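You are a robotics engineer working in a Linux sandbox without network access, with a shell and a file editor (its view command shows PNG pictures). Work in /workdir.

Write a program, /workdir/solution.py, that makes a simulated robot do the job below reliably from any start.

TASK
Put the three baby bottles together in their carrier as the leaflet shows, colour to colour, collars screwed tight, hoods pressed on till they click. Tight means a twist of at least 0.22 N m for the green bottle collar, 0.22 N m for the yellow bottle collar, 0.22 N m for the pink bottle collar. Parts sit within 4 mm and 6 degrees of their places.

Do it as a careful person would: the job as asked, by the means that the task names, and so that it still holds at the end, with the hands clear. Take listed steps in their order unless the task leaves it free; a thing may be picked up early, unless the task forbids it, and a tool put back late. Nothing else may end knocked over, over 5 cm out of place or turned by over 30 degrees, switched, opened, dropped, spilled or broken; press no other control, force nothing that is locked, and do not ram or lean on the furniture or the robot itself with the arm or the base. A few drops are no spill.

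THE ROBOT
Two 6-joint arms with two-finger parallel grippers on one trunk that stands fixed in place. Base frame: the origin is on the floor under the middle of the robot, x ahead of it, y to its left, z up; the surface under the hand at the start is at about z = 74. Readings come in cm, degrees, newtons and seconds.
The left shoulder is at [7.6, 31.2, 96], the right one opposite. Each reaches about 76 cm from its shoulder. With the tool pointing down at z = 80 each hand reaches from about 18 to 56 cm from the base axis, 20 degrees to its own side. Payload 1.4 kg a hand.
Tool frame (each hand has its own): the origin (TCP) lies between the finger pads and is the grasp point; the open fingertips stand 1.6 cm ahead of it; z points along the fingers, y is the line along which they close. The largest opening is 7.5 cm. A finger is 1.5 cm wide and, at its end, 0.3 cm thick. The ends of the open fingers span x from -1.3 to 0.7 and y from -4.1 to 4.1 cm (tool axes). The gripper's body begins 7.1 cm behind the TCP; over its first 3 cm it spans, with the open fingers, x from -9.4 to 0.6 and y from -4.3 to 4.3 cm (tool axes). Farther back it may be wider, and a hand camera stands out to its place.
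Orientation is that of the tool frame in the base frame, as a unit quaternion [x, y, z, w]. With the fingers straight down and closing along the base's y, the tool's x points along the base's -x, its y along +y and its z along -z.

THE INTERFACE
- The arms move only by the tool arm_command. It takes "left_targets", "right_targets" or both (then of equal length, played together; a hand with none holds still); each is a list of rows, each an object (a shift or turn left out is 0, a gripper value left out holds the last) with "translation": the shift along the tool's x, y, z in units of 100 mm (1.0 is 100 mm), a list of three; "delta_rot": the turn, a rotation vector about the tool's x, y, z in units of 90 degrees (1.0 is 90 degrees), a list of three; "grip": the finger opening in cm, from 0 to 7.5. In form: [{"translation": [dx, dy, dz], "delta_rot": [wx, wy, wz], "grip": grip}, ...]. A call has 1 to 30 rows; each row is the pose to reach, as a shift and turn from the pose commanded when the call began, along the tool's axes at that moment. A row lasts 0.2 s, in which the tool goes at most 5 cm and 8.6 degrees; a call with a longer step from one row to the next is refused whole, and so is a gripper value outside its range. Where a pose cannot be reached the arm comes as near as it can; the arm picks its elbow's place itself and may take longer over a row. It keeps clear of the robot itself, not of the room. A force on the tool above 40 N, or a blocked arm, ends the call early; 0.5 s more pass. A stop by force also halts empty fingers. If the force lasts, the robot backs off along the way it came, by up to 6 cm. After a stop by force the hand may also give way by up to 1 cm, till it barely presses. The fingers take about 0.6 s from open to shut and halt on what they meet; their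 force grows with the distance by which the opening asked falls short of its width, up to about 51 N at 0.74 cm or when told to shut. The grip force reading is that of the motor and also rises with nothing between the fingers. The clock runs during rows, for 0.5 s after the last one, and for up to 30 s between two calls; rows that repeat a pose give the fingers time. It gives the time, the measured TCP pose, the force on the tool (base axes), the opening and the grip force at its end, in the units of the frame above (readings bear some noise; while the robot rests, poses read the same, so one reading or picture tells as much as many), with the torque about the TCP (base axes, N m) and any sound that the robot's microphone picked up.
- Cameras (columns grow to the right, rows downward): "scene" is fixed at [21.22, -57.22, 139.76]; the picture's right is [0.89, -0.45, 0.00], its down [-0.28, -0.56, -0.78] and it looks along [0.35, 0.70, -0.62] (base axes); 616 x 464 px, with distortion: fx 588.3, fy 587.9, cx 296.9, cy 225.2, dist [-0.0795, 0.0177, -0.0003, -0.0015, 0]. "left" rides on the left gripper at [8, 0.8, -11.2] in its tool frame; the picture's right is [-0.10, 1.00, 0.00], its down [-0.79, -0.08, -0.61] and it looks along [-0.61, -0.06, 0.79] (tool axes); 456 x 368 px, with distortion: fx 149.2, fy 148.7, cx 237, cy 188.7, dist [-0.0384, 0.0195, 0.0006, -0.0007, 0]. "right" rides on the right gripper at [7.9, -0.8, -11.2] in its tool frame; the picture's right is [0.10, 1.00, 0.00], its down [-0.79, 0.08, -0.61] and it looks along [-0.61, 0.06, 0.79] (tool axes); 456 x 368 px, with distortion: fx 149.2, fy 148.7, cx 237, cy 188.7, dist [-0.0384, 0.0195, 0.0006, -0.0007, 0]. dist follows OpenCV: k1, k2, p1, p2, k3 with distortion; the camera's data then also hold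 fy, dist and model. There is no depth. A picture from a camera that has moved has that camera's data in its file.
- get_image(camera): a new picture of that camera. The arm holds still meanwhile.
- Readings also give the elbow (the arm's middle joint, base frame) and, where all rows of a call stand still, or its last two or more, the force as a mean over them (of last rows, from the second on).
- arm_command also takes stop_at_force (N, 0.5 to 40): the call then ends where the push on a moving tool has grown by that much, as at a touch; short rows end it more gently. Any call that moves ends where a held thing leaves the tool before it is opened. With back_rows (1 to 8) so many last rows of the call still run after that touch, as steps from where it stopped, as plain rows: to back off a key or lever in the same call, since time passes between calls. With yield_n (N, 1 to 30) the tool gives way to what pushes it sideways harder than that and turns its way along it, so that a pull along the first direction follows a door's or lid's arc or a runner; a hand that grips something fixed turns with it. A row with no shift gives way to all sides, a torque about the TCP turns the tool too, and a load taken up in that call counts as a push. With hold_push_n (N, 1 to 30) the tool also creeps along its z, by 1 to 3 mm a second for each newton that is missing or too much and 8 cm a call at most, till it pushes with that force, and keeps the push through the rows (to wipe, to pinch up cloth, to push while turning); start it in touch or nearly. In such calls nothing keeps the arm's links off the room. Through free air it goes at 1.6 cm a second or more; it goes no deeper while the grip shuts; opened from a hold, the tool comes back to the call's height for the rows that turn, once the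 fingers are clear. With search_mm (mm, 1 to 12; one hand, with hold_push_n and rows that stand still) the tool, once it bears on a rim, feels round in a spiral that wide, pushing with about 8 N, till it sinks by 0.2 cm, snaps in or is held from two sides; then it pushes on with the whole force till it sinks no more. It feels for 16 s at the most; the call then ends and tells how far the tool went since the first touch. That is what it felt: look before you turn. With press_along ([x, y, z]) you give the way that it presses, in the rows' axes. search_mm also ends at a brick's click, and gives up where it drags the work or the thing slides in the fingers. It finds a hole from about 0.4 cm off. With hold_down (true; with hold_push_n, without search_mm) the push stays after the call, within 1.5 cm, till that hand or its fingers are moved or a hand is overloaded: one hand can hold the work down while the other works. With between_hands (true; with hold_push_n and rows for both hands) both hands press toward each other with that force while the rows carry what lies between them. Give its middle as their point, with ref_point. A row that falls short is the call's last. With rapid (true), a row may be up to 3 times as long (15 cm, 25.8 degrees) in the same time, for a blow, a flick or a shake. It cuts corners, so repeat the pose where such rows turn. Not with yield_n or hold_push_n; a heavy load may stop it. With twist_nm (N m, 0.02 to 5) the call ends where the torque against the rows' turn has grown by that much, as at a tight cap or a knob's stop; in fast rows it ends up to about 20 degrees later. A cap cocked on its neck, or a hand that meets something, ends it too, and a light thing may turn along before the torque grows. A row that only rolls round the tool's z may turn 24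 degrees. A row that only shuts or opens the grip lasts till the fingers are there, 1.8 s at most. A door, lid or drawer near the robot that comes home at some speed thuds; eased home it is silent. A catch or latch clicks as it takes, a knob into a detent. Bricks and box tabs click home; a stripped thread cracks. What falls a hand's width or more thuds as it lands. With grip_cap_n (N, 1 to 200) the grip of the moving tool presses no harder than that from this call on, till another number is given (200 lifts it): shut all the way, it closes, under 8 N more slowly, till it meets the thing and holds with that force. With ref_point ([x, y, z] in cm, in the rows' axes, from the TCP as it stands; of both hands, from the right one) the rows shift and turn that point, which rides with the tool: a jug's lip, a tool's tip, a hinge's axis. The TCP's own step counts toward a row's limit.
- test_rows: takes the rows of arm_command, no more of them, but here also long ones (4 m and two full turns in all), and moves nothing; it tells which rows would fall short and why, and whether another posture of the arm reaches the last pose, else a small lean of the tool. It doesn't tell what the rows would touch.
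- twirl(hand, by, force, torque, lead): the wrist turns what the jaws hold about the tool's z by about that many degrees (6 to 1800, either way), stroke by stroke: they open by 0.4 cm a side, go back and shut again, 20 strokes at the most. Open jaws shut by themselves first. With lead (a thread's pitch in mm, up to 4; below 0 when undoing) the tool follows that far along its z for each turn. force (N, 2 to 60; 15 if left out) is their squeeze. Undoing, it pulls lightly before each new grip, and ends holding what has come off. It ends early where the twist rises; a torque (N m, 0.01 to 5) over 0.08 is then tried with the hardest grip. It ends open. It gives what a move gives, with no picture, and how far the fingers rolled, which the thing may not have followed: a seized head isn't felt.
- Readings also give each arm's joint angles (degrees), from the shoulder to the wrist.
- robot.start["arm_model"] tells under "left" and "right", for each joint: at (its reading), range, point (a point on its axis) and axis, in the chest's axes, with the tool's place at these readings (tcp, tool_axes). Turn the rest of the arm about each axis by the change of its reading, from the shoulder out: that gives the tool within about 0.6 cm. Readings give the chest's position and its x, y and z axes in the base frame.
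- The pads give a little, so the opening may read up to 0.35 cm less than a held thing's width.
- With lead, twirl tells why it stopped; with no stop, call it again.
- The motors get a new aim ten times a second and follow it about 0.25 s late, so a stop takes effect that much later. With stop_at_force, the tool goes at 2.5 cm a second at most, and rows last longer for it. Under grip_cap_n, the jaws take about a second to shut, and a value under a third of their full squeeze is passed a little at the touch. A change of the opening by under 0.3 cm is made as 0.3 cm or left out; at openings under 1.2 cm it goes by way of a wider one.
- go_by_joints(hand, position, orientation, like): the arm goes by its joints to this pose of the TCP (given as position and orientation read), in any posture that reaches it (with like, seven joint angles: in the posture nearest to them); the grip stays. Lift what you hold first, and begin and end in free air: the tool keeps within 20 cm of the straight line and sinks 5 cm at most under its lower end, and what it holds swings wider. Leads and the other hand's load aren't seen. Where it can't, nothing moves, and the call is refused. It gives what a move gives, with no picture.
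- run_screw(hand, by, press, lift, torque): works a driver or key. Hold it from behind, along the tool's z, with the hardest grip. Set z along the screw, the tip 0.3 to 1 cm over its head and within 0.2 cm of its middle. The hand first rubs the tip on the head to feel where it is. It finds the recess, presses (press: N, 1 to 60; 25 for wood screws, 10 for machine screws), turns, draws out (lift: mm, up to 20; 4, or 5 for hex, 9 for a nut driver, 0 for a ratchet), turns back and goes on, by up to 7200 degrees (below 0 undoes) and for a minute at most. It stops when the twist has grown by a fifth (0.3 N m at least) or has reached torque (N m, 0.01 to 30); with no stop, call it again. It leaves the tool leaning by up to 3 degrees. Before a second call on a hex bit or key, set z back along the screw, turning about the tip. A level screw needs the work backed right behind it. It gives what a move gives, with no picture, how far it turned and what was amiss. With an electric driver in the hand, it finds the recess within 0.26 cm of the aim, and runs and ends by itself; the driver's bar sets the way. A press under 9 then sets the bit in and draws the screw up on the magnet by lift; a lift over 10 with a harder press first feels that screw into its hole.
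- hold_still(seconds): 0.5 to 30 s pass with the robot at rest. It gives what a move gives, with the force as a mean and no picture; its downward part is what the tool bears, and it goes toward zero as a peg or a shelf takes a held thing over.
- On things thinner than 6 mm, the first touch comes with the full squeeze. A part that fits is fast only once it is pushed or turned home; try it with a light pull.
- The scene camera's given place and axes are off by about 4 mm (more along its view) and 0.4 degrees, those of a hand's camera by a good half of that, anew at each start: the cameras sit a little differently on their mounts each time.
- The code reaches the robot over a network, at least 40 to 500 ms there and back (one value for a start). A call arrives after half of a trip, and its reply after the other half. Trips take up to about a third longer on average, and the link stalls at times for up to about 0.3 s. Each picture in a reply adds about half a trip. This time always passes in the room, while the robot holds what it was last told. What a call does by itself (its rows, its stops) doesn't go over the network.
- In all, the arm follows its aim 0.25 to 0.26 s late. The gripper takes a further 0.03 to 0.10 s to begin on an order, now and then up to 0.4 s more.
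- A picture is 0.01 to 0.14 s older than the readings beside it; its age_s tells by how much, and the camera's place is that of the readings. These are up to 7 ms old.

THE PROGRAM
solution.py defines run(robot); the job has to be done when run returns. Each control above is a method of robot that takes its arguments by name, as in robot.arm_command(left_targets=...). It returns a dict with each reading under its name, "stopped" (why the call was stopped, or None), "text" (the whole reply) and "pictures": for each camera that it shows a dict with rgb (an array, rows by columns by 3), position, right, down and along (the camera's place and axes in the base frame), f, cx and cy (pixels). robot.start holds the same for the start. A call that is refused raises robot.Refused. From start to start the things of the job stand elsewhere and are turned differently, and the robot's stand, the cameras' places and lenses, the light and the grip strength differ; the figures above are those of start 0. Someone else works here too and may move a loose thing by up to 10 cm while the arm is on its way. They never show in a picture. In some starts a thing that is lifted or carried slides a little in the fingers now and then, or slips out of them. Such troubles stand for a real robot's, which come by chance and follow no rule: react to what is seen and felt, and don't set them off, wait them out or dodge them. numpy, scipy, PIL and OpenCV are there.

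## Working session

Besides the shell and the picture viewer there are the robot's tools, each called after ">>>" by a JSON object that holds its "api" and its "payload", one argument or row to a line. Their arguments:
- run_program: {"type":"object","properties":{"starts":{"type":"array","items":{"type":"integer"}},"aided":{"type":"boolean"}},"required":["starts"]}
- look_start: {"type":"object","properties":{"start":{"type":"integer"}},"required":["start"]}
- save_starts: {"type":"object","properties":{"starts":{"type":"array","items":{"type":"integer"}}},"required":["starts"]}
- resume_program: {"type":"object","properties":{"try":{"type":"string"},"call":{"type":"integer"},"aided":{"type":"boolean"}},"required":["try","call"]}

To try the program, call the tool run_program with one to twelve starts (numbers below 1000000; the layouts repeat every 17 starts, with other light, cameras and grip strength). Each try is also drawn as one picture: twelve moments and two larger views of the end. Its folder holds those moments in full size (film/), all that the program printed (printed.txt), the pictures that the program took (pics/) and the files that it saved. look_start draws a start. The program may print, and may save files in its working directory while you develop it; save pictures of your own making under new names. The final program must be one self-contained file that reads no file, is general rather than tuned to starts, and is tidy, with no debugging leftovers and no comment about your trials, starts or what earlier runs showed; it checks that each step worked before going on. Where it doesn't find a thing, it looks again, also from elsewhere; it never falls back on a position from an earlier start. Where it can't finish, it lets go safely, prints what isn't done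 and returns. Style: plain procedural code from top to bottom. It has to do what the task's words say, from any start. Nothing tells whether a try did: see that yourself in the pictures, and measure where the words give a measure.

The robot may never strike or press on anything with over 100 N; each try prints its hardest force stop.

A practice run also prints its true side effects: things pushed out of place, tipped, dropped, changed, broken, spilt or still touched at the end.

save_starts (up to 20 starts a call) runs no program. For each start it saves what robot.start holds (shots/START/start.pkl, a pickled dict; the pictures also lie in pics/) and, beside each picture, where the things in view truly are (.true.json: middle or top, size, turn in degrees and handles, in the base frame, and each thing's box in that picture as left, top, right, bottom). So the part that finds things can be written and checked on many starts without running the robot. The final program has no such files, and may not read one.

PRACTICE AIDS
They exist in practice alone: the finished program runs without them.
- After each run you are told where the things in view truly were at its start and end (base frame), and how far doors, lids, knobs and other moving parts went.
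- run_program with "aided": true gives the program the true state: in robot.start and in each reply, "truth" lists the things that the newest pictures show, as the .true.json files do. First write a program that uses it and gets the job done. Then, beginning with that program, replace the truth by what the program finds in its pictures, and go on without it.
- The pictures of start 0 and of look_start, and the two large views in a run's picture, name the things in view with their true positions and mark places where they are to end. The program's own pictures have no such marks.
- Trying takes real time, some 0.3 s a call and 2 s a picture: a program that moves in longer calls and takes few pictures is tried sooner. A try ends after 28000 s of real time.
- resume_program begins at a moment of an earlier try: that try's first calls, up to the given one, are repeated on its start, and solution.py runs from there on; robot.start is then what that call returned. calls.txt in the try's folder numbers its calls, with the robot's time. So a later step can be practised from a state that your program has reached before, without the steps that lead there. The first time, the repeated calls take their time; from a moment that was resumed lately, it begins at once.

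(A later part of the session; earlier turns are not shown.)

```bash
cd /workdir; ls; ls dev; wc -l src/*.py; cat dev/exp_pivot.py; cat dev/wrap.py
```

```text
dev
mk.sh
old
pics
runs
shots
solution.py
src
start0
trace.txt
view
__pycache__
aid.py
an1.py
ana.py
bluemap.py
cal.pkl
cal.py
cal2.py
chk.py
chk2.py
exp_pivot.py
final.py
final_check.py
finger.py
finger_data.py
finger_fit.py
fits.py
gap.py
ghost_test.py
handv.py
held.py
kin.py
lint.py
lock_test.py
mapv.py
mosaic.py
plan_test.py
plot.py
pnp.py
prof.py
prof2.py
prog.py
raw.py
replay.py
resid.py
resrep.py
resurvey.py
rob.py
room_test.py
roomv.py
rp.sh
s1.py
selfc.py
selfc2.py
show.py
smoke.py
sol_dev.py
stiff.py
sub.py
survey_pics.py
sv.py
t.py
t1.py
teat_eval.py
tr.sh
tw.py
vf.py
vis0.py
vis1.py
vv.py
wrap.py
  168 src/a_head.py
  175 src/b_est.py
  388 src/c_vis.py
   94 src/d_room.py
  186 src/e_move.py
  130 src/f_look.py
  209 src/g_plan.py
  450 src/h_task.py
 1800 total
import sys,glob,pickle; sys.path.insert(0,'/workdir/dev')
import wrap, prog
from prog import *
def run(robot):
    wrap.install(); L=pickle.load(open('/workdir/runs/041_start28/log.pkl','rb'))
    l=[l for l in L if 'step' in l and l['n']==88][-1]; job=pickle.loads(l['step']); job.room=L[-1]['room']; job.robot=wrap.Proxy(robot); wrap.ST.n=88; wrap.ST.job=job
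    part=[p for p in job.parts if p.kind=='bottle' and p.colour=='yellow'][0]; hand='left'; wrap.focus(part)
    foot,axis=usual_hold(10.2,-90); hold=(foot-[0,0,.7],axis)
    def pose(h):
        p,f=pose_for(hold,*part_pose(job,part),180); return p+h*UP,f
    def tell(tag):
        job.robot.get_image(camera=hand); t=[t for t in wrap.ST.truth if t['name'].startswith('yellow sl')]
        print(tag,'op',job.arms[hand].opening,'gf',job.reply[hand+'_grip_force'],'tcp',tool_pose(job,hand)[0].round(1),[(x['centre'],x['tilt']) for x in t])
    try:
        prog.travel(job,hand,*pose(5),opening=5.6); prog.look(job,hand); nudge(job,hand,*pose(2)); prog.look(job,hand); prog.settle(job,hand,*pose(0),.13)
        p,f=pose(0); set_fingers(job,hand,0,8); tell('shut')
        def go(q,**k):
            try: nudge(job,hand,q,f,**k)
            except RuntimeError as e: print(str(e)[:90])
        go(p+3*UP); tell('up3'); go(p+12*UP+[8,0,0],stride=1); go(p+12*UP+[8,0,0]); tell('up12')
        for F in (6,4,3,2,1.5,1):
            try: set_fingers(job,hand,0,F)
            except RuntimeError as e: print(str(e)[:90])
            job.robot.hold_still(seconds=2); tell(f'F{F}')
        job.robot.hold_still(seconds=10); tell('later')
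        set_fingers(job,hand,0,15); tell('tight')
    except Exception as e: print(repr(e))
    wrap.finish()
"""development wrapper: logs every call, and traces the program's functions"""
import sys,time,pickle,copy,traceback,os; sys.path.insert(0,'/workdir/dev')
import numpy as np, prog
from prog import Record
import vis1
np.set_printoptions(precision=2,suppress=True,linewidth=220)
LOG=[]; ST=Record(job=None,truth=[],n=0,ctx=[],pic=None)
OUT=open('trace.txt','w')
def say(*a):
    print(ST.n,*a,file=OUT); OUT.flush()
class Proxy:
    def __init__(s,r): s.r=r; s.start=r.start; s.Refused=r.Refused
    def __getattr__(s,name):
        def f(**k):
            rep=getattr(s.r,name)(**k); ST.n+=1
            if rep.get('truth') is not None and name=='get_image': ST.truth=rep['truth']
            e={a:b for a,b in rep.items() if a!='pictures'}; e['call']=(name,k,ST.n); e['ctx']=list(ST.ctx)
            if ST.job is not None: e['aim']={h:a.aim.copy() for h,a in ST.job.arms.items()}
            e['pictures']={c:{a:b for a,b in p.items() if a!='rgb'} for c,p in rep['pictures'].items()}
            LOG.append(e)
            if rep.get('heard'): say('HEARD',rep['heard'])
            if name=='arm_command':
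                h='left' if 'left_targets' in k else 'right'
                if rep['stopped'] or 'reach' in rep['text']: say('TEXT',[x for x in rep['text'].split('\n') if not x.startswith(('time_s','left_','right_','chest'))])
            return rep
        return f
def snap(job):
    r=job.robot; job.robot=None; room=job.room; job.room=None
    try: return pickle.dumps(job)
    finally: job.robot=r; job.room=room
def tobj(kind,col,foot):
    T=[t for t in ST.truth if t['name'].split()[-1].replace('tube','vent')==kind and (kind in('vent','teat') or t['name'].startswith(col))]
    if kind=='ring':
        T=[o for o in vis1.truth_objs(ST.truth) if o['kind']=='ring' and o['col']==col]
        return (T[0]['base'],0) if T else None
    if not T: return None
    t=min(T,key=lambda t:np.linalg.norm(np.array(t['centre'])-foot)); return np.array(t['centre']),t['tilt']
HALF={'ring':0,'bottle':5.6,'vent':4.5,'teat':2.075,'collar':1.3,'hood':2.0}
def centre(job,p):
    f,a=prog.part_pose(job,p); return f+HALF[p.kind]*a[:,2],prog.angle_between(a[:,2],prog.UP)
def hook(name,pre=None,post=None,ctx=True):
    f=getattr(prog,name)
    def g(job,*a,**k):
        ST.job=job
        if pre: pre(job,*a,**k)
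        if ctx: ST.ctx.append(name)
        try: r=f(job,*a,**k)
        except RuntimeError as e:
            if name in('bring_on','screw','press_hood','recover','move_aside','find_everything','stand_back'): say('TROUBLE',e)
            raise
        finally:
            if ctx: ST.ctx.pop()
        if post: post(r,job,*a,**k)
        return r
    setattr(prog,name,g)
ST.focus=[]
def pre_look(job,cam): LOG.append({'snap':snap(job),'cam':cam,'n':ST.n+1})
def post_look(pic,job,cam):
    LOG.append({'after':snap(job),'cam':cam,'n':ST.n,'pose':(pic.eye,pic.axes),'focus':[int(p.slots[0]) for p in ST.focus]})
    out=[];E=[]
    for p in ST.focus:
        if not p.known: continue
        c,tl=centre(job,p); t=tobj(p.kind,p.colour,c)
        out.append(f'{p.kind}{"*" if p.hand else ""} {p.shown}/{p.fit:.2f} tilt {tl:.1f}'+(f'/{t[1]} e{c-t[0]}' if t else '')); E.append(c-t[0] if t else None)
    if len(E)==2 and all(e is not None for e in E): out.append(f'REL {E[0]-E[1]}')
    if len(ST.focus)==2 and 'insert' in ST.ctx and ST.focus[0].kind in prog.SEAT: out.append(f'off {prog.part_pose(job,ST.focus[0])[0]-prog.seat_pose(job,ST.focus[0].kind,ST.focus[1])[0]}')
    st=[f'{p.kind[0]}{p.colour[0]}:{p.shown}/{p.fit:.1f}' for p in job.parts if prog.misfits(p,.42)]
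    say('  look',cam,' | '.join(out),*(['stray']+st if st else []))
def focus(*p): ST.focus=list(p)
def lean_of(hold): return round(float(np.degrees(np.arctan2(-hold[1][0],-hold[1][2]))))
def pose_str(f,a): return f'{f}'+('' if prog.is_upright(a) else f' lying {np.degrees(np.arctan2(a[1,2],a[0,2])):.0f}')
DROP={}
def drop_hook(job,part):
    """forced drop: carry the part to a free spot and open the fingers there"""
    todo=DROP.get(part.kind)
    if not todo or getattr(part,'dropped',0): return
    part.dropped=1
    height,tilt=todo.pop(0); hand=part.hand
    if height is None: return
    hold=prog.actual_hold(job,part); hold=(hold[0],prog.turn([0,tilt,0])@hold[1])
    for spot in prog.free_spots(job,part,3):
        st=prog.cheapest(prog.stances(job,hand,hold,spot+height*prog.UP,prog.EYE,7.5,prog.obstacles(job),3).values())
        if st: break
    say('FORCED DROP',part.kind,spot,height,tilt)
    prog.travel(job,hand,*prog.pose_for(hold,spot+height*prog.UP,prog.EYE,st.yaw)); prog.set_fingers(job,hand,7.5); job.robot.hold_still(seconds=2)
    job.robot.get_image(camera=hand); say(' LANDED',tobj(part.kind,part.colour,spot))
    raise RuntimeError('forced drop')
def install():
    hook('look',pre_look,post_look,False)
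    def pre_bring(j,p): say('FIT',p.colour,p.kind,'->',p.target.colour,'try',p.tries,'t',j.reply['time_s'],'cpu',round(time.process_time()))
    hook('bring_on',pre_bring)
    hook('plan_grip',None,lambda r,j,p,*a:say(' plan',r.stance.hand,'lean',lean_of(r.stance.hold),'yaw',r.stance.yaw,'way',r.stance.way,'cost',round(r.cost,1),'at',pose_str(*prog.part_pose(j,p)),'detour',[pose_str(*d) for d in r.detour]))
    hook('pick',lambda j,p,s:focus(p),lambda r,j,p,s:(say(' picked',j.arms[s.stance.hand].opening),p.hand and drop_hook(j,p)))
    hook('insert',lambda j,p:(focus(p,p.target),say(' insert')))
    hook('set_down',lambda j,p:(focus(p),say(' set_down')))
    hook('screw',lambda j,b:(focus(b),say('SCREW',b.colour)),lambda r,j,b:say(' TIGHT at',b.turned,np.array(b.twists[-5:]),'base',np.median(b.twists[:12])))
    hook('plan_stroke',None,lambda r,j,b:say(' stroke',r.hand,'lean',lean_of(r.hold),'yaw',r.yaw,'span',r.span,'cost',round(r.cost,1)))
    hook('press_hood',lambda j,b:(focus(b),say('PRESS',b.colour)))
    hook('next_part',lambda j,kind:(say('STEP',kind),LOG.append({'step':snap(j),'n':ST.n,'what':kind})),None,False)
    hook('move_aside',lambda j,p:say('ASIDE',p.colour,p.kind)); hook('recover'); hook('travel'); hook('let_go'); hook('find_everything'); hook('stand_back')
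    hook('back_out',lambda j,h:say(' back_out',h)); hook('note_slip',lambda j,p:say(' SLIP',p.kind,prog.part_pose(j,p)[0]))
    hook('doubt',lambda j,p:say(' DOUBT',p.colour,p.kind),None,False)
    def pre_survey(j): focus(); ST.sought=[p for p in j.parts if p.doubted or not p.known]
    def post_survey(r,j):
        for p in ST.sought:
            c,tl=centre(j,p) if p.known else (np.zeros(3),0); t=tobj(p.kind,p.colour,c)
            if len(ST.sought)<10 or p.doubted: say('  sought',p.colour,p.kind,'LOST' if p.doubted else pose_str(*prog.part_pose(j,p)),'centre',c,'true',t)
        say('SURVEY',[(p.kind[0]+p.colour[0],round(float(getattr(p,'score',0)),2)) for p in ST.sought])
    hook('survey',pre_survey,post_survey)
    hook('settle'); hook('lower',None,lambda r,j,h,*a:say('  lower reached',round(r,2),'F',j.arms[h].force))
    def post_cmd(r,job,h,*a,**k):
        LOG[-1]['tool']=prog.tool_pose(job,h); LOG[-1]['q']=job.arms[h].q.copy(); LOG[-1]['hand']=h
        if ST.ctx[-1:] in(['screw'],['press_hood']): say('   F',job.arms[h].force,'T',job.arms[h].torque,'op',job.arms[h].opening,'p',prog.tool_pose(job,h)[0])
    hook('command',None,post_cmd,False)
def finish():
    say('END cpu',round(time.process_time())); LOG.append({'room':ST.job.room}); pickle.dump(LOG,open('log.pkl','wb'))
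def run(robot,steps=None):
    install()
    if steps:
        co=prog.carry_out
        def carry_out(job,kind):
            if kind in steps: co(job,kind)
        prog.carry_out=carry_out
    try: prog.run(Proxy(robot))
    except Exception: say(traceback.format_exc()); print(traceback.format_exc()[-900:])
    finally: finish()

def resume(robot,run_dir,n,last=None):
    import glob
    install(); L=pickle.load(open(sorted(glob.glob(f'/workdir/runs/{run_dir}*'))[0]+'/log.pkl','rb'))
    l=[l for l in L if 'step' in l and l['n']==n][-1]; job=pickle.loads(l['step']); job.room=L[-1]['room']; job.robot=Proxy(robot); ST.n=n; ST.job=job
    try:
        for k in prog.STEPS[prog.STEPS.index(l['what']):prog.STEPS.index(last)+1 if last else None]: prog.carry_out(job,k)
        prog.attempt(job,prog.stand_back); print('all done')
    except Exception: say(traceback.format_exc()); print(traceback.format_exc()[-900:])
    finally: finish()
```

```bash
cd /workdir; cat src/a_head.py src/b_est.py
```

```text
"""Put three baby bottles together in their carrier.

Every picture corrects one joint estimate of the parts' poses and of the arms' and cameras'
errors. Each part is then fetched, lined up over its seat by sight, set down and checked.
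Lengths are in cm, forces in N, torques in N m and angles in degrees.
"""
import cv2
import numpy as np
from scipy import ndimage
from scipy.optimize import linear_sum_assignment
from scipy.spatial import ConvexHull
from scipy.spatial.transform import Rotation


class Record:
    """A plain bundle of named values."""

    def __init__(self, **fields):
        vars(self).update(fields)


# ---------------------------------------------------------------- the parts

TABLE = 74.0
COLOURS = ('green', 'yellow', 'pink')
STEPS = ('bottle', 'vent', 'teat', 'collar', 'hood')

# The coloured body of each part as (radius, height) corners, from foot to top.
PROFILE = {kind: np.array(corners, float) for kind, corners in {
    'ring': [(0, 2.8), (3.22, 2.8), (3.26, 3.8), (0, 3.8)],
    'bottle': [(0, 0), (2.31, 0), (2.67, .65), (2.7, 7.9), (0, 7.9)],
    'vent': [(0, 0), (.4, 0), (.5, 5.4), (1.21, 6.55), (1.3, 7.75), (1.71, 8.6), (1.74, 9), (0, 9)],
    'teat': [(0, 0), (1.06, 0), (1.07, .4), (1.73, .44), (1.74, .7), (1.22, .72), (1.21, 1.6), (.64, 2.73),
             (.56, 3.9), (.38, 4.2), (0, 4.2)],
    'collar': [(0, 0), (2.34, 0), (2.33, 1.88), (2.08, 1.95), (2.05, 2.38), (1.8, 2.64), (0, 2.64)],
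    'hood': [(0, 0), (2.25, 0), (2.24, 1.9), (2.08, 3.35), (1.72, 3.95), (0, 3.95)],
}.items()}
# The whole body, where it is more than the coloured one.
SOLID = {**PROFILE, 'ring': np.array([(0, 0), (3.26, 0), (3.26, 3.8), (0, 3.8)]),
         'bottle': np.array([(0, 0), (2.7, 0), (2.7, 8), (1.8, 9.5), (1.8, 11.2), (0, 11.2)])}
BORE = {'ring': 2.85, 'bottle': 2.5, 'collar': 1.2}
# The height of its foot and the slope of its axis when a part lies on its side.
LYING = {'bottle': (2.7, 0), 'vent': (.4, 9), 'teat': (1.87, -20), 'collar': (2.34, 0), 'hood': (2.25, 0)}
POCKET_FLOOR, STAND_FLOOR = 0.7, 0.8

# ---------------------------------------------------------------- the robot

SIDE = {'left': 1.0, 'right': -1.0}
JOINT_RANGE = np.array([(-148, 173), (-88, 118), (28, 175), (-88, 88), (2, 178), (-118, 118)], float)
UPPER_ARM, FOREARM, ELBOW_BEND, WRIST_LINK = 26.4, 25.222, 13.76, 7.4
WRIST_TO_TCP = np.array([4.4, 0, 16.63])
COMPLIANCE = np.array([.14, .24, .14, 3, 3, 5.2])       # degrees per N m
PAD = np.array([-.2, 0, .8])                            # where the pads take hold, in the tool frame
OPEN = 7.5
UP, EYE = np.array([0, 0, 1.]), np.eye(3)


# ---------------------------------------------------------------- geometry

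def unit(v):
    return v / np.maximum(np.linalg.norm(v, axis=-1, keepdims=True), 1e-9)


def ramp(x, low, high):
    return np.clip((x - low) / (high - low), 0, 1)


def angle_between(a, b):
    return np.degrees(np.arccos(np.clip(a @ b, -1, 1)))


def turn(vector):
    """The rotation about a vector whose length is the angle."""
    return cv2.Rodrigues(np.radians(np.asarray(vector, float)))[0]


def frame_about(axis, across=EYE[1]):
    """Axes with z along `axis` and y as near to `across` as can be."""
    y = unit(across - (across @ axis) * axis + 1e-6 * np.roll(across, 1))
    return np.column_stack([np.cross(y, axis), y, axis])


def lying_axes(kind, yaw):
    """The axes of a part that lies with its top toward `yaw`; y is level."""
    return turn([0, 0, yaw]) @ turn([0, 90 - LYING[kind][1], 0])


def is_upright(axes):
    return axes[2, 2] > .7


def turns(points, axes):
    """Twists (columns, about the origin) of one degree about each axis through its point."""
    return np.radians(np.vstack([np.cross(points, axes).T, np.transpose(axes)]))


def motions(point, frame):
    """Twists of the shifts along a frame's axes and of the turns about them."""
    return np.hstack([np.vstack([frame, 0 * frame]), turns(point, frame.T)])


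def displaced(point, frame, twist):
    return point + twist[:3] + np.cross(twist[3:], point), turn(np.degrees(twist[3:])) @ frame


def forward(hand, q):
    """The tool's position and axes at joint angles q, and each joint's place and axis."""
    side = SIDE[hand]
    swing = turn([0, 0, -side * q[0]])
    hinge = swing[:, 1]
    pitch = np.radians([q[1], q[1] + q[2] - ELBOW_BEND, q[1] + q[2] + q[3]])
    links = np.outer(np.sin(pitch), swing[:, 0]) + np.outer(np.cos(pitch), UP)
    root = np.array([6, 30 * side, 96.])
    shoulder = root + 2 * swing[:, 0]
    elbow, knuckle, wrist = shoulder + np.cumsum(links * [[UPPER_ARM], [FOREARM], [WRIST_LINK]], 0)
    pitched = swing @ turn([0, q[1] + q[2] + q[3], 0])
    frame = pitched @ turn([side * (90 - q[4]), 0, 0]) @ turn([0, 0, -side * q[5]])
    places = np.array([root, shoulder, elbow, knuckle, wrist, wrist])
    axes = np.array([-side * UP, hinge, hinge, hinge, -side * pitched[:, 0], -side * frame[:, 2]])
    return wrist + frame @ WRIST_TO_TCP, frame, places, axes


def inverse(hand, position, frame):
    """Joint angles for a tool pose; where that is too far, the elbow comes out at its limit."""
    side = SIDE[hand]
    wrist = position - frame @ WRIST_TO_TCP - [6, 30 * side, 96]
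    swing = np.degrees(np.arctan2(wrist[1], wrist[0]))
    rest = turn([0, 0, -swing]) @ frame
    pitch = np.arctan2(rest[0, 2], rest[2, 2]) % (2 * np.pi)
    bank = np.degrees(np.arcsin(np.clip(-rest[1, 2], -1, 1)))
    rest = turn([-bank, 0, 0]) @ turn([0, -np.degrees(pitch), 0]) @ rest
    roll = np.degrees(np.arctan2(rest[1, 0], rest[0, 0]))
    out = np.hypot(wrist[0], wrist[1]) - 2 - WRIST_LINK * np.sin(pitch)
    up = wrist[2] - WRIST_LINK * np.cos(pitch)
    bend = np.arccos(np.clip((out ** 2 + up ** 2 - UPPER_ARM ** 2 - FOREARM ** 2) / (2 * UPPER_ARM * FOREARM), -1, 1))
    bend = max(bend, np.radians(JOINT_RANGE[2, 0] - ELBOW_BEND))
    lift = np.degrees(np.arctan2(out, up) - np.arctan2(FOREARM * np.sin(bend), UPPER_ARM + FOREARM * np.cos(bend)))
    elbow = np.degrees(bend) + ELBOW_BEND
    return np.array([-side * swing, lift, elbow, np.degrees(pitch) - lift - elbow, 90 - side * bank, -side * roll])


def tool_frame(yaw, lean):
    """The tool pointing down, its fingertips leaning by `lean` toward the direction `yaw`."""
    return turn([0, 0, yaw]) @ turn([0, 180 - lean, 0])


def hand_blocks(opening):
    """The hand as blocks between two rectangles (x0, x1, y0, y1, z) in the tool frame."""
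    blocks = []
    for side in (-1, 1):
        cuts = [(back, .5, side * opening / 2, side * (opening / 2 + thick), z)
                for back, thick, z in ((-.8, .3, 1.6), (-3.5, 1.3, -2), (-9.5, 2.4, -5.5), (-9.5, 2.4, -7))]
        blocks += zip(cuts, cuts[1:])
    for box, low, high in (((-9.5, .6, -4.3, 4.3), -7, -12), ((-11.9, -1.7, -3.5, 3.5), -12, -25),
                           ((6.6, 10.4, -2.6, 2.6), -9.6, -13.4)):
        blocks.append(((*box, low), (*box, high)))
    return np.array(blocks, float)


def block_points(block, spacing):
    """Points over the surface of a block."""
    sizes = abs(block[:, 1] - block[:, 0]).max(), abs(block[:, 3] - block[:, 2]).max(), np.ptp(block, axis=0).max()
    grid = np.stack(np.meshgrid(*[np.linspace(0, 1, 2 + int(size / spacing)) for size in sizes]), -1).reshape(-1, 3)
    u, v, t = grid[(grid % 1 == 0).any(1)].T
    x0, x1, y0, y1, z = (block[0] + np.outer(t, block[1] - block[0])).T
    return np.column_stack([x0 + u * (x1 - x0), y0 + v * (y1 - y0), z])


# ---------------------------------------------------------------- the estimate

# Spreads of an arm's errors: joint offsets, sag, tool offset, root offset and a wandering rest.
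WANDER = np.array([.15, .15, .15, .35, .35, .35])
ARM_SPREAD = np.r_[.4, 1.2, 1.2, 1.5, 1.2, 1.5, .7, 1.2, .5, 2, [.25] * 3, .6, .6, 1.9, [.2] * 3, [.2] * 3, WANDER]
# Spreads of a camera's place, its axes and the shift of edges in its pictures (pixels).
HAND_CAMERA_SPREAD = np.r_[.15, .15, .3, [.25] * 3, .25]
SCENE_CAMERA_SPREAD = np.r_[.4, .4, .7, [.4] * 3, .25]
# A part's unknowns are its shift (3), its tilt (2) and how far the fingers flatten it.
# These are the ways, and the spreads, by which they may change.
STANDING = np.array([.7, .7, 0, 0, 0])
ON_ITS_SIDE = np.array([0, .7, .7, 8, 0])
SEATED = np.array([.4, .4, .6, 12, 12])
SLIDING = np.array([.2, .06, .7, 1.2, 8])
UNEVEN = np.array([.03, .03, .03, .1, .1, 0])


def add_unknowns(job, spread):
    """Extend the estimate; returns the indices of the new unknowns."""
    first = len(job.mean)
    job.mean = np.r_[job.mean, np.zeros(len(spread))]
    job.cov = np.pad(job.cov, (0, len(spread)))
    slots = np.arange(first, len(job.mean))
    loosen(job, slots, spread)
    return slots


def loosen(job, slots, spread):
    job.cov[slots, slots] += np.square(spread)


def reset(job, slots, spread):
    job.mean[slots] = job.cov[slots] = job.cov[:, slots] = 0
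    loosen(job, slots, spread)


def pin(job, rows, misses, spread):
    """Take in that rows @ (a change of the estimate) should come to `misses`."""
    gain = job.cov @ rows.T @ np.linalg.inv(rows @ job.cov @ rows.T + np.diag(np.square(spread)))
    job.mean += gain @ misses
    job.cov -= gain @ rows @ job.cov


def read(job, reply):
    """Take in the readings; the wandering part of an arm's error fades as the arm moves."""
    for hand, arm in job.arms.items():
        q = inverse(hand, np.array(reply[hand + '_position']), Rotation.from_quat(reply[hand + '_orientation']).as_matrix())
        moved, arm.q = q - arm.q, q
        arm.opening = reply[hand + '_opening']
        arm.force, arm.torque = np.array(reply[hand + '_wrist_force']), np.array(reply[hand + '_torque'])
        keep, slots = np.exp(-np.abs(moved).max() / 40), arm.slots[-6:]
        job.mean[slots] *= keep
        job.cov[slots] *= keep
        job.cov[:, slots] *= keep
        loosen(job, slots, WANDER * np.sqrt(1 - keep ** 2))


def arm_errors(hand, q):
    """The tool's pose as read at q, and the twist that each of the arm's errors adds."""
    position, frame, places, axes = forward(hand, q)
    joints = turns(places, axes)
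    weight = np.cross(position - frame @ [3.5, 0, 11] - places, -UP)
    weight[1:3] += 1.2 * np.cross(places[3] - places[1:3], -UP)
    weight[1] += 1.2 * np.cross(places[2] - places[1], -UP)
    sag = joints[:, 1:5] * (weight * axes).sum(1)[1:5] / [50, 50, 5, 5]
    return position, frame, np.hstack([joints, sag, motions(position, frame), motions(places[0], EYE), motions(position, EYE)])


def tool_pose(job, hand, q=None):
    """Where the tool truly is at joint readings q (the present ones if left out)."""
    arm = job.arms[hand]
    position, frame, errors = arm_errors(hand, arm.q if q is None else q)
    return displaced(position, frame, errors @ job.mean[arm.slots])


def tool_twists(job, hand):
    """How the tool moves with each unknown; nothing moves for no hand."""
    twists = np.zeros((6, len(job.mean)))
    if hand:
        twists[:, job.arms[hand].slots] = arm_errors(hand, job.arms[hand].q)[2]
    return twists


def joints_for(job, hand, position, frame):
    """The joint readings at which the tool truly has this pose."""
    q = inverse(hand, position, frame)
    for _ in range(2):
        read_position, read_frame, errors = arm_errors(hand, q)
        true_position, true_frame = displaced(read_position, read_frame, errors @ job.mean[job.arms[hand].slots])
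        q = inverse(hand, position - true_position + read_position, read_frame @ true_frame.T @ frame)
    return q


def carrier_pose(job, hand):
    """The frame that a part's pose is kept in: the tool's if a hand holds it, else the base's."""
    return tool_pose(job, hand) if hand else (np.zeros(3), EYE)


def own_pose(job, part):
    """A part's foot and axes in the frame that it is kept in."""
    change = job.mean[part.slots]
    return part.origin + part.frame @ change[:3], turn(part.frame[:, :2] @ change[3:5]) @ part.frame


def part_pose(job, part):
    """A part's foot and axes in the base frame."""
    position, frame = carrier_pose(job, part.hand)
    foot, axes = own_pose(job, part)
    return position + frame @ foot, frame @ axes


def part_twists(job, part):
    twists = tool_twists(job, part.hand)
    twists[:, part.slots[:5]] = motions(*part_pose(job, part))[:, :5]
    return twists


def restate(job, part, hand, foot, axis, twists):
    """Give a part this pose, which moves with the unknowns by these twists. From now on it is
    kept in this hand's frame, or with no hand in the base frame."""
    position, frame = carrier_pose(job, hand)
    axes = frame_about(axis, frame[:, 1])
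    change = np.eye(len(job.mean))
    change[part.slots[:5]] = np.linalg.solve(motions(foot, axes), twists - tool_twists(job, hand))[:5]
    change[part.slots[5]] = 0
    job.cov = change @ job.cov @ change.T
    job.mean[part.slots] = 0
    part.hand, part.origin, part.frame = hand, frame.T @ (foot - position), frame.T @ axes


def hand_over(job, part, hand):
    foot, axes = part_pose(job, part)
    restate(job, part, hand, foot, axes[:, 2], part_twists(job, part))


def shake(job, part, spread):
    """Allow for the part having shifted, and tilted about the place where it is gripped."""
    effect = np.eye(5)
    if part.hand:
        effect[0, 4], effect[1, 3] = np.radians(GRIP[part.kind].height) * np.array([-1, 1])
    job.cov[np.ix_(part.slots[:5], part.slots[:5])] += effect @ np.diag(np.square(spread)) @ effect.T


def shake_carrier(job, spread):
    """Allow for the carrier having shifted and turned with all that is in it."""
    targets = [target for target in job.targets.values() if target.known]
    feet, effect = np.array([part_pose(job, target)[0] for target in targets]), np.zeros((len(job.mean), 3))
    for target, foot in zip(targets, feet):
        moves = np.column_stack([EYE[0], EYE[1], np.cross(UP, foot - feet.mean(0)) / 10])
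        effect[target.slots[:3]] = target.frame.T @ moves * spread
        shake(job, target, STANDING * min(spread, .1))
    job.cov += effect @ effect.T


def put_at(job, part, foot, axes, doubt=1):
    """Start the estimate of a part that rests on the table afresh."""
    part.hand, part.over, part.origin, part.frame, part.known = None, None, foot, axes, True
    part.play = STANDING if is_upright(axes) else ON_ITS_SIDE
    reset(job, part.slots, UNEVEN)
    shake(job, part, doubt * part.play)


def camera_pose(job, picture):
    """Where the camera of a picture just taken truly is, and how it moves with each unknown."""
    eye, axes = picture.given
    twists = tool_twists(job, picture.hand)
    if picture.hand:
        read_position, read_frame = forward(picture.hand, job.arms[picture.hand].q)[:2]
        position, frame = tool_pose(job, picture.hand)
        eye, axes = position + frame @ read_frame.T @ (eye - read_position), frame @ read_frame.T @ axes
    mount = motions(eye, axes)
    twists[:, picture.slots[:6]] = mount
    return (*displaced(eye, axes, mount @ job.mean[picture.slots[:6]]), twists)
```

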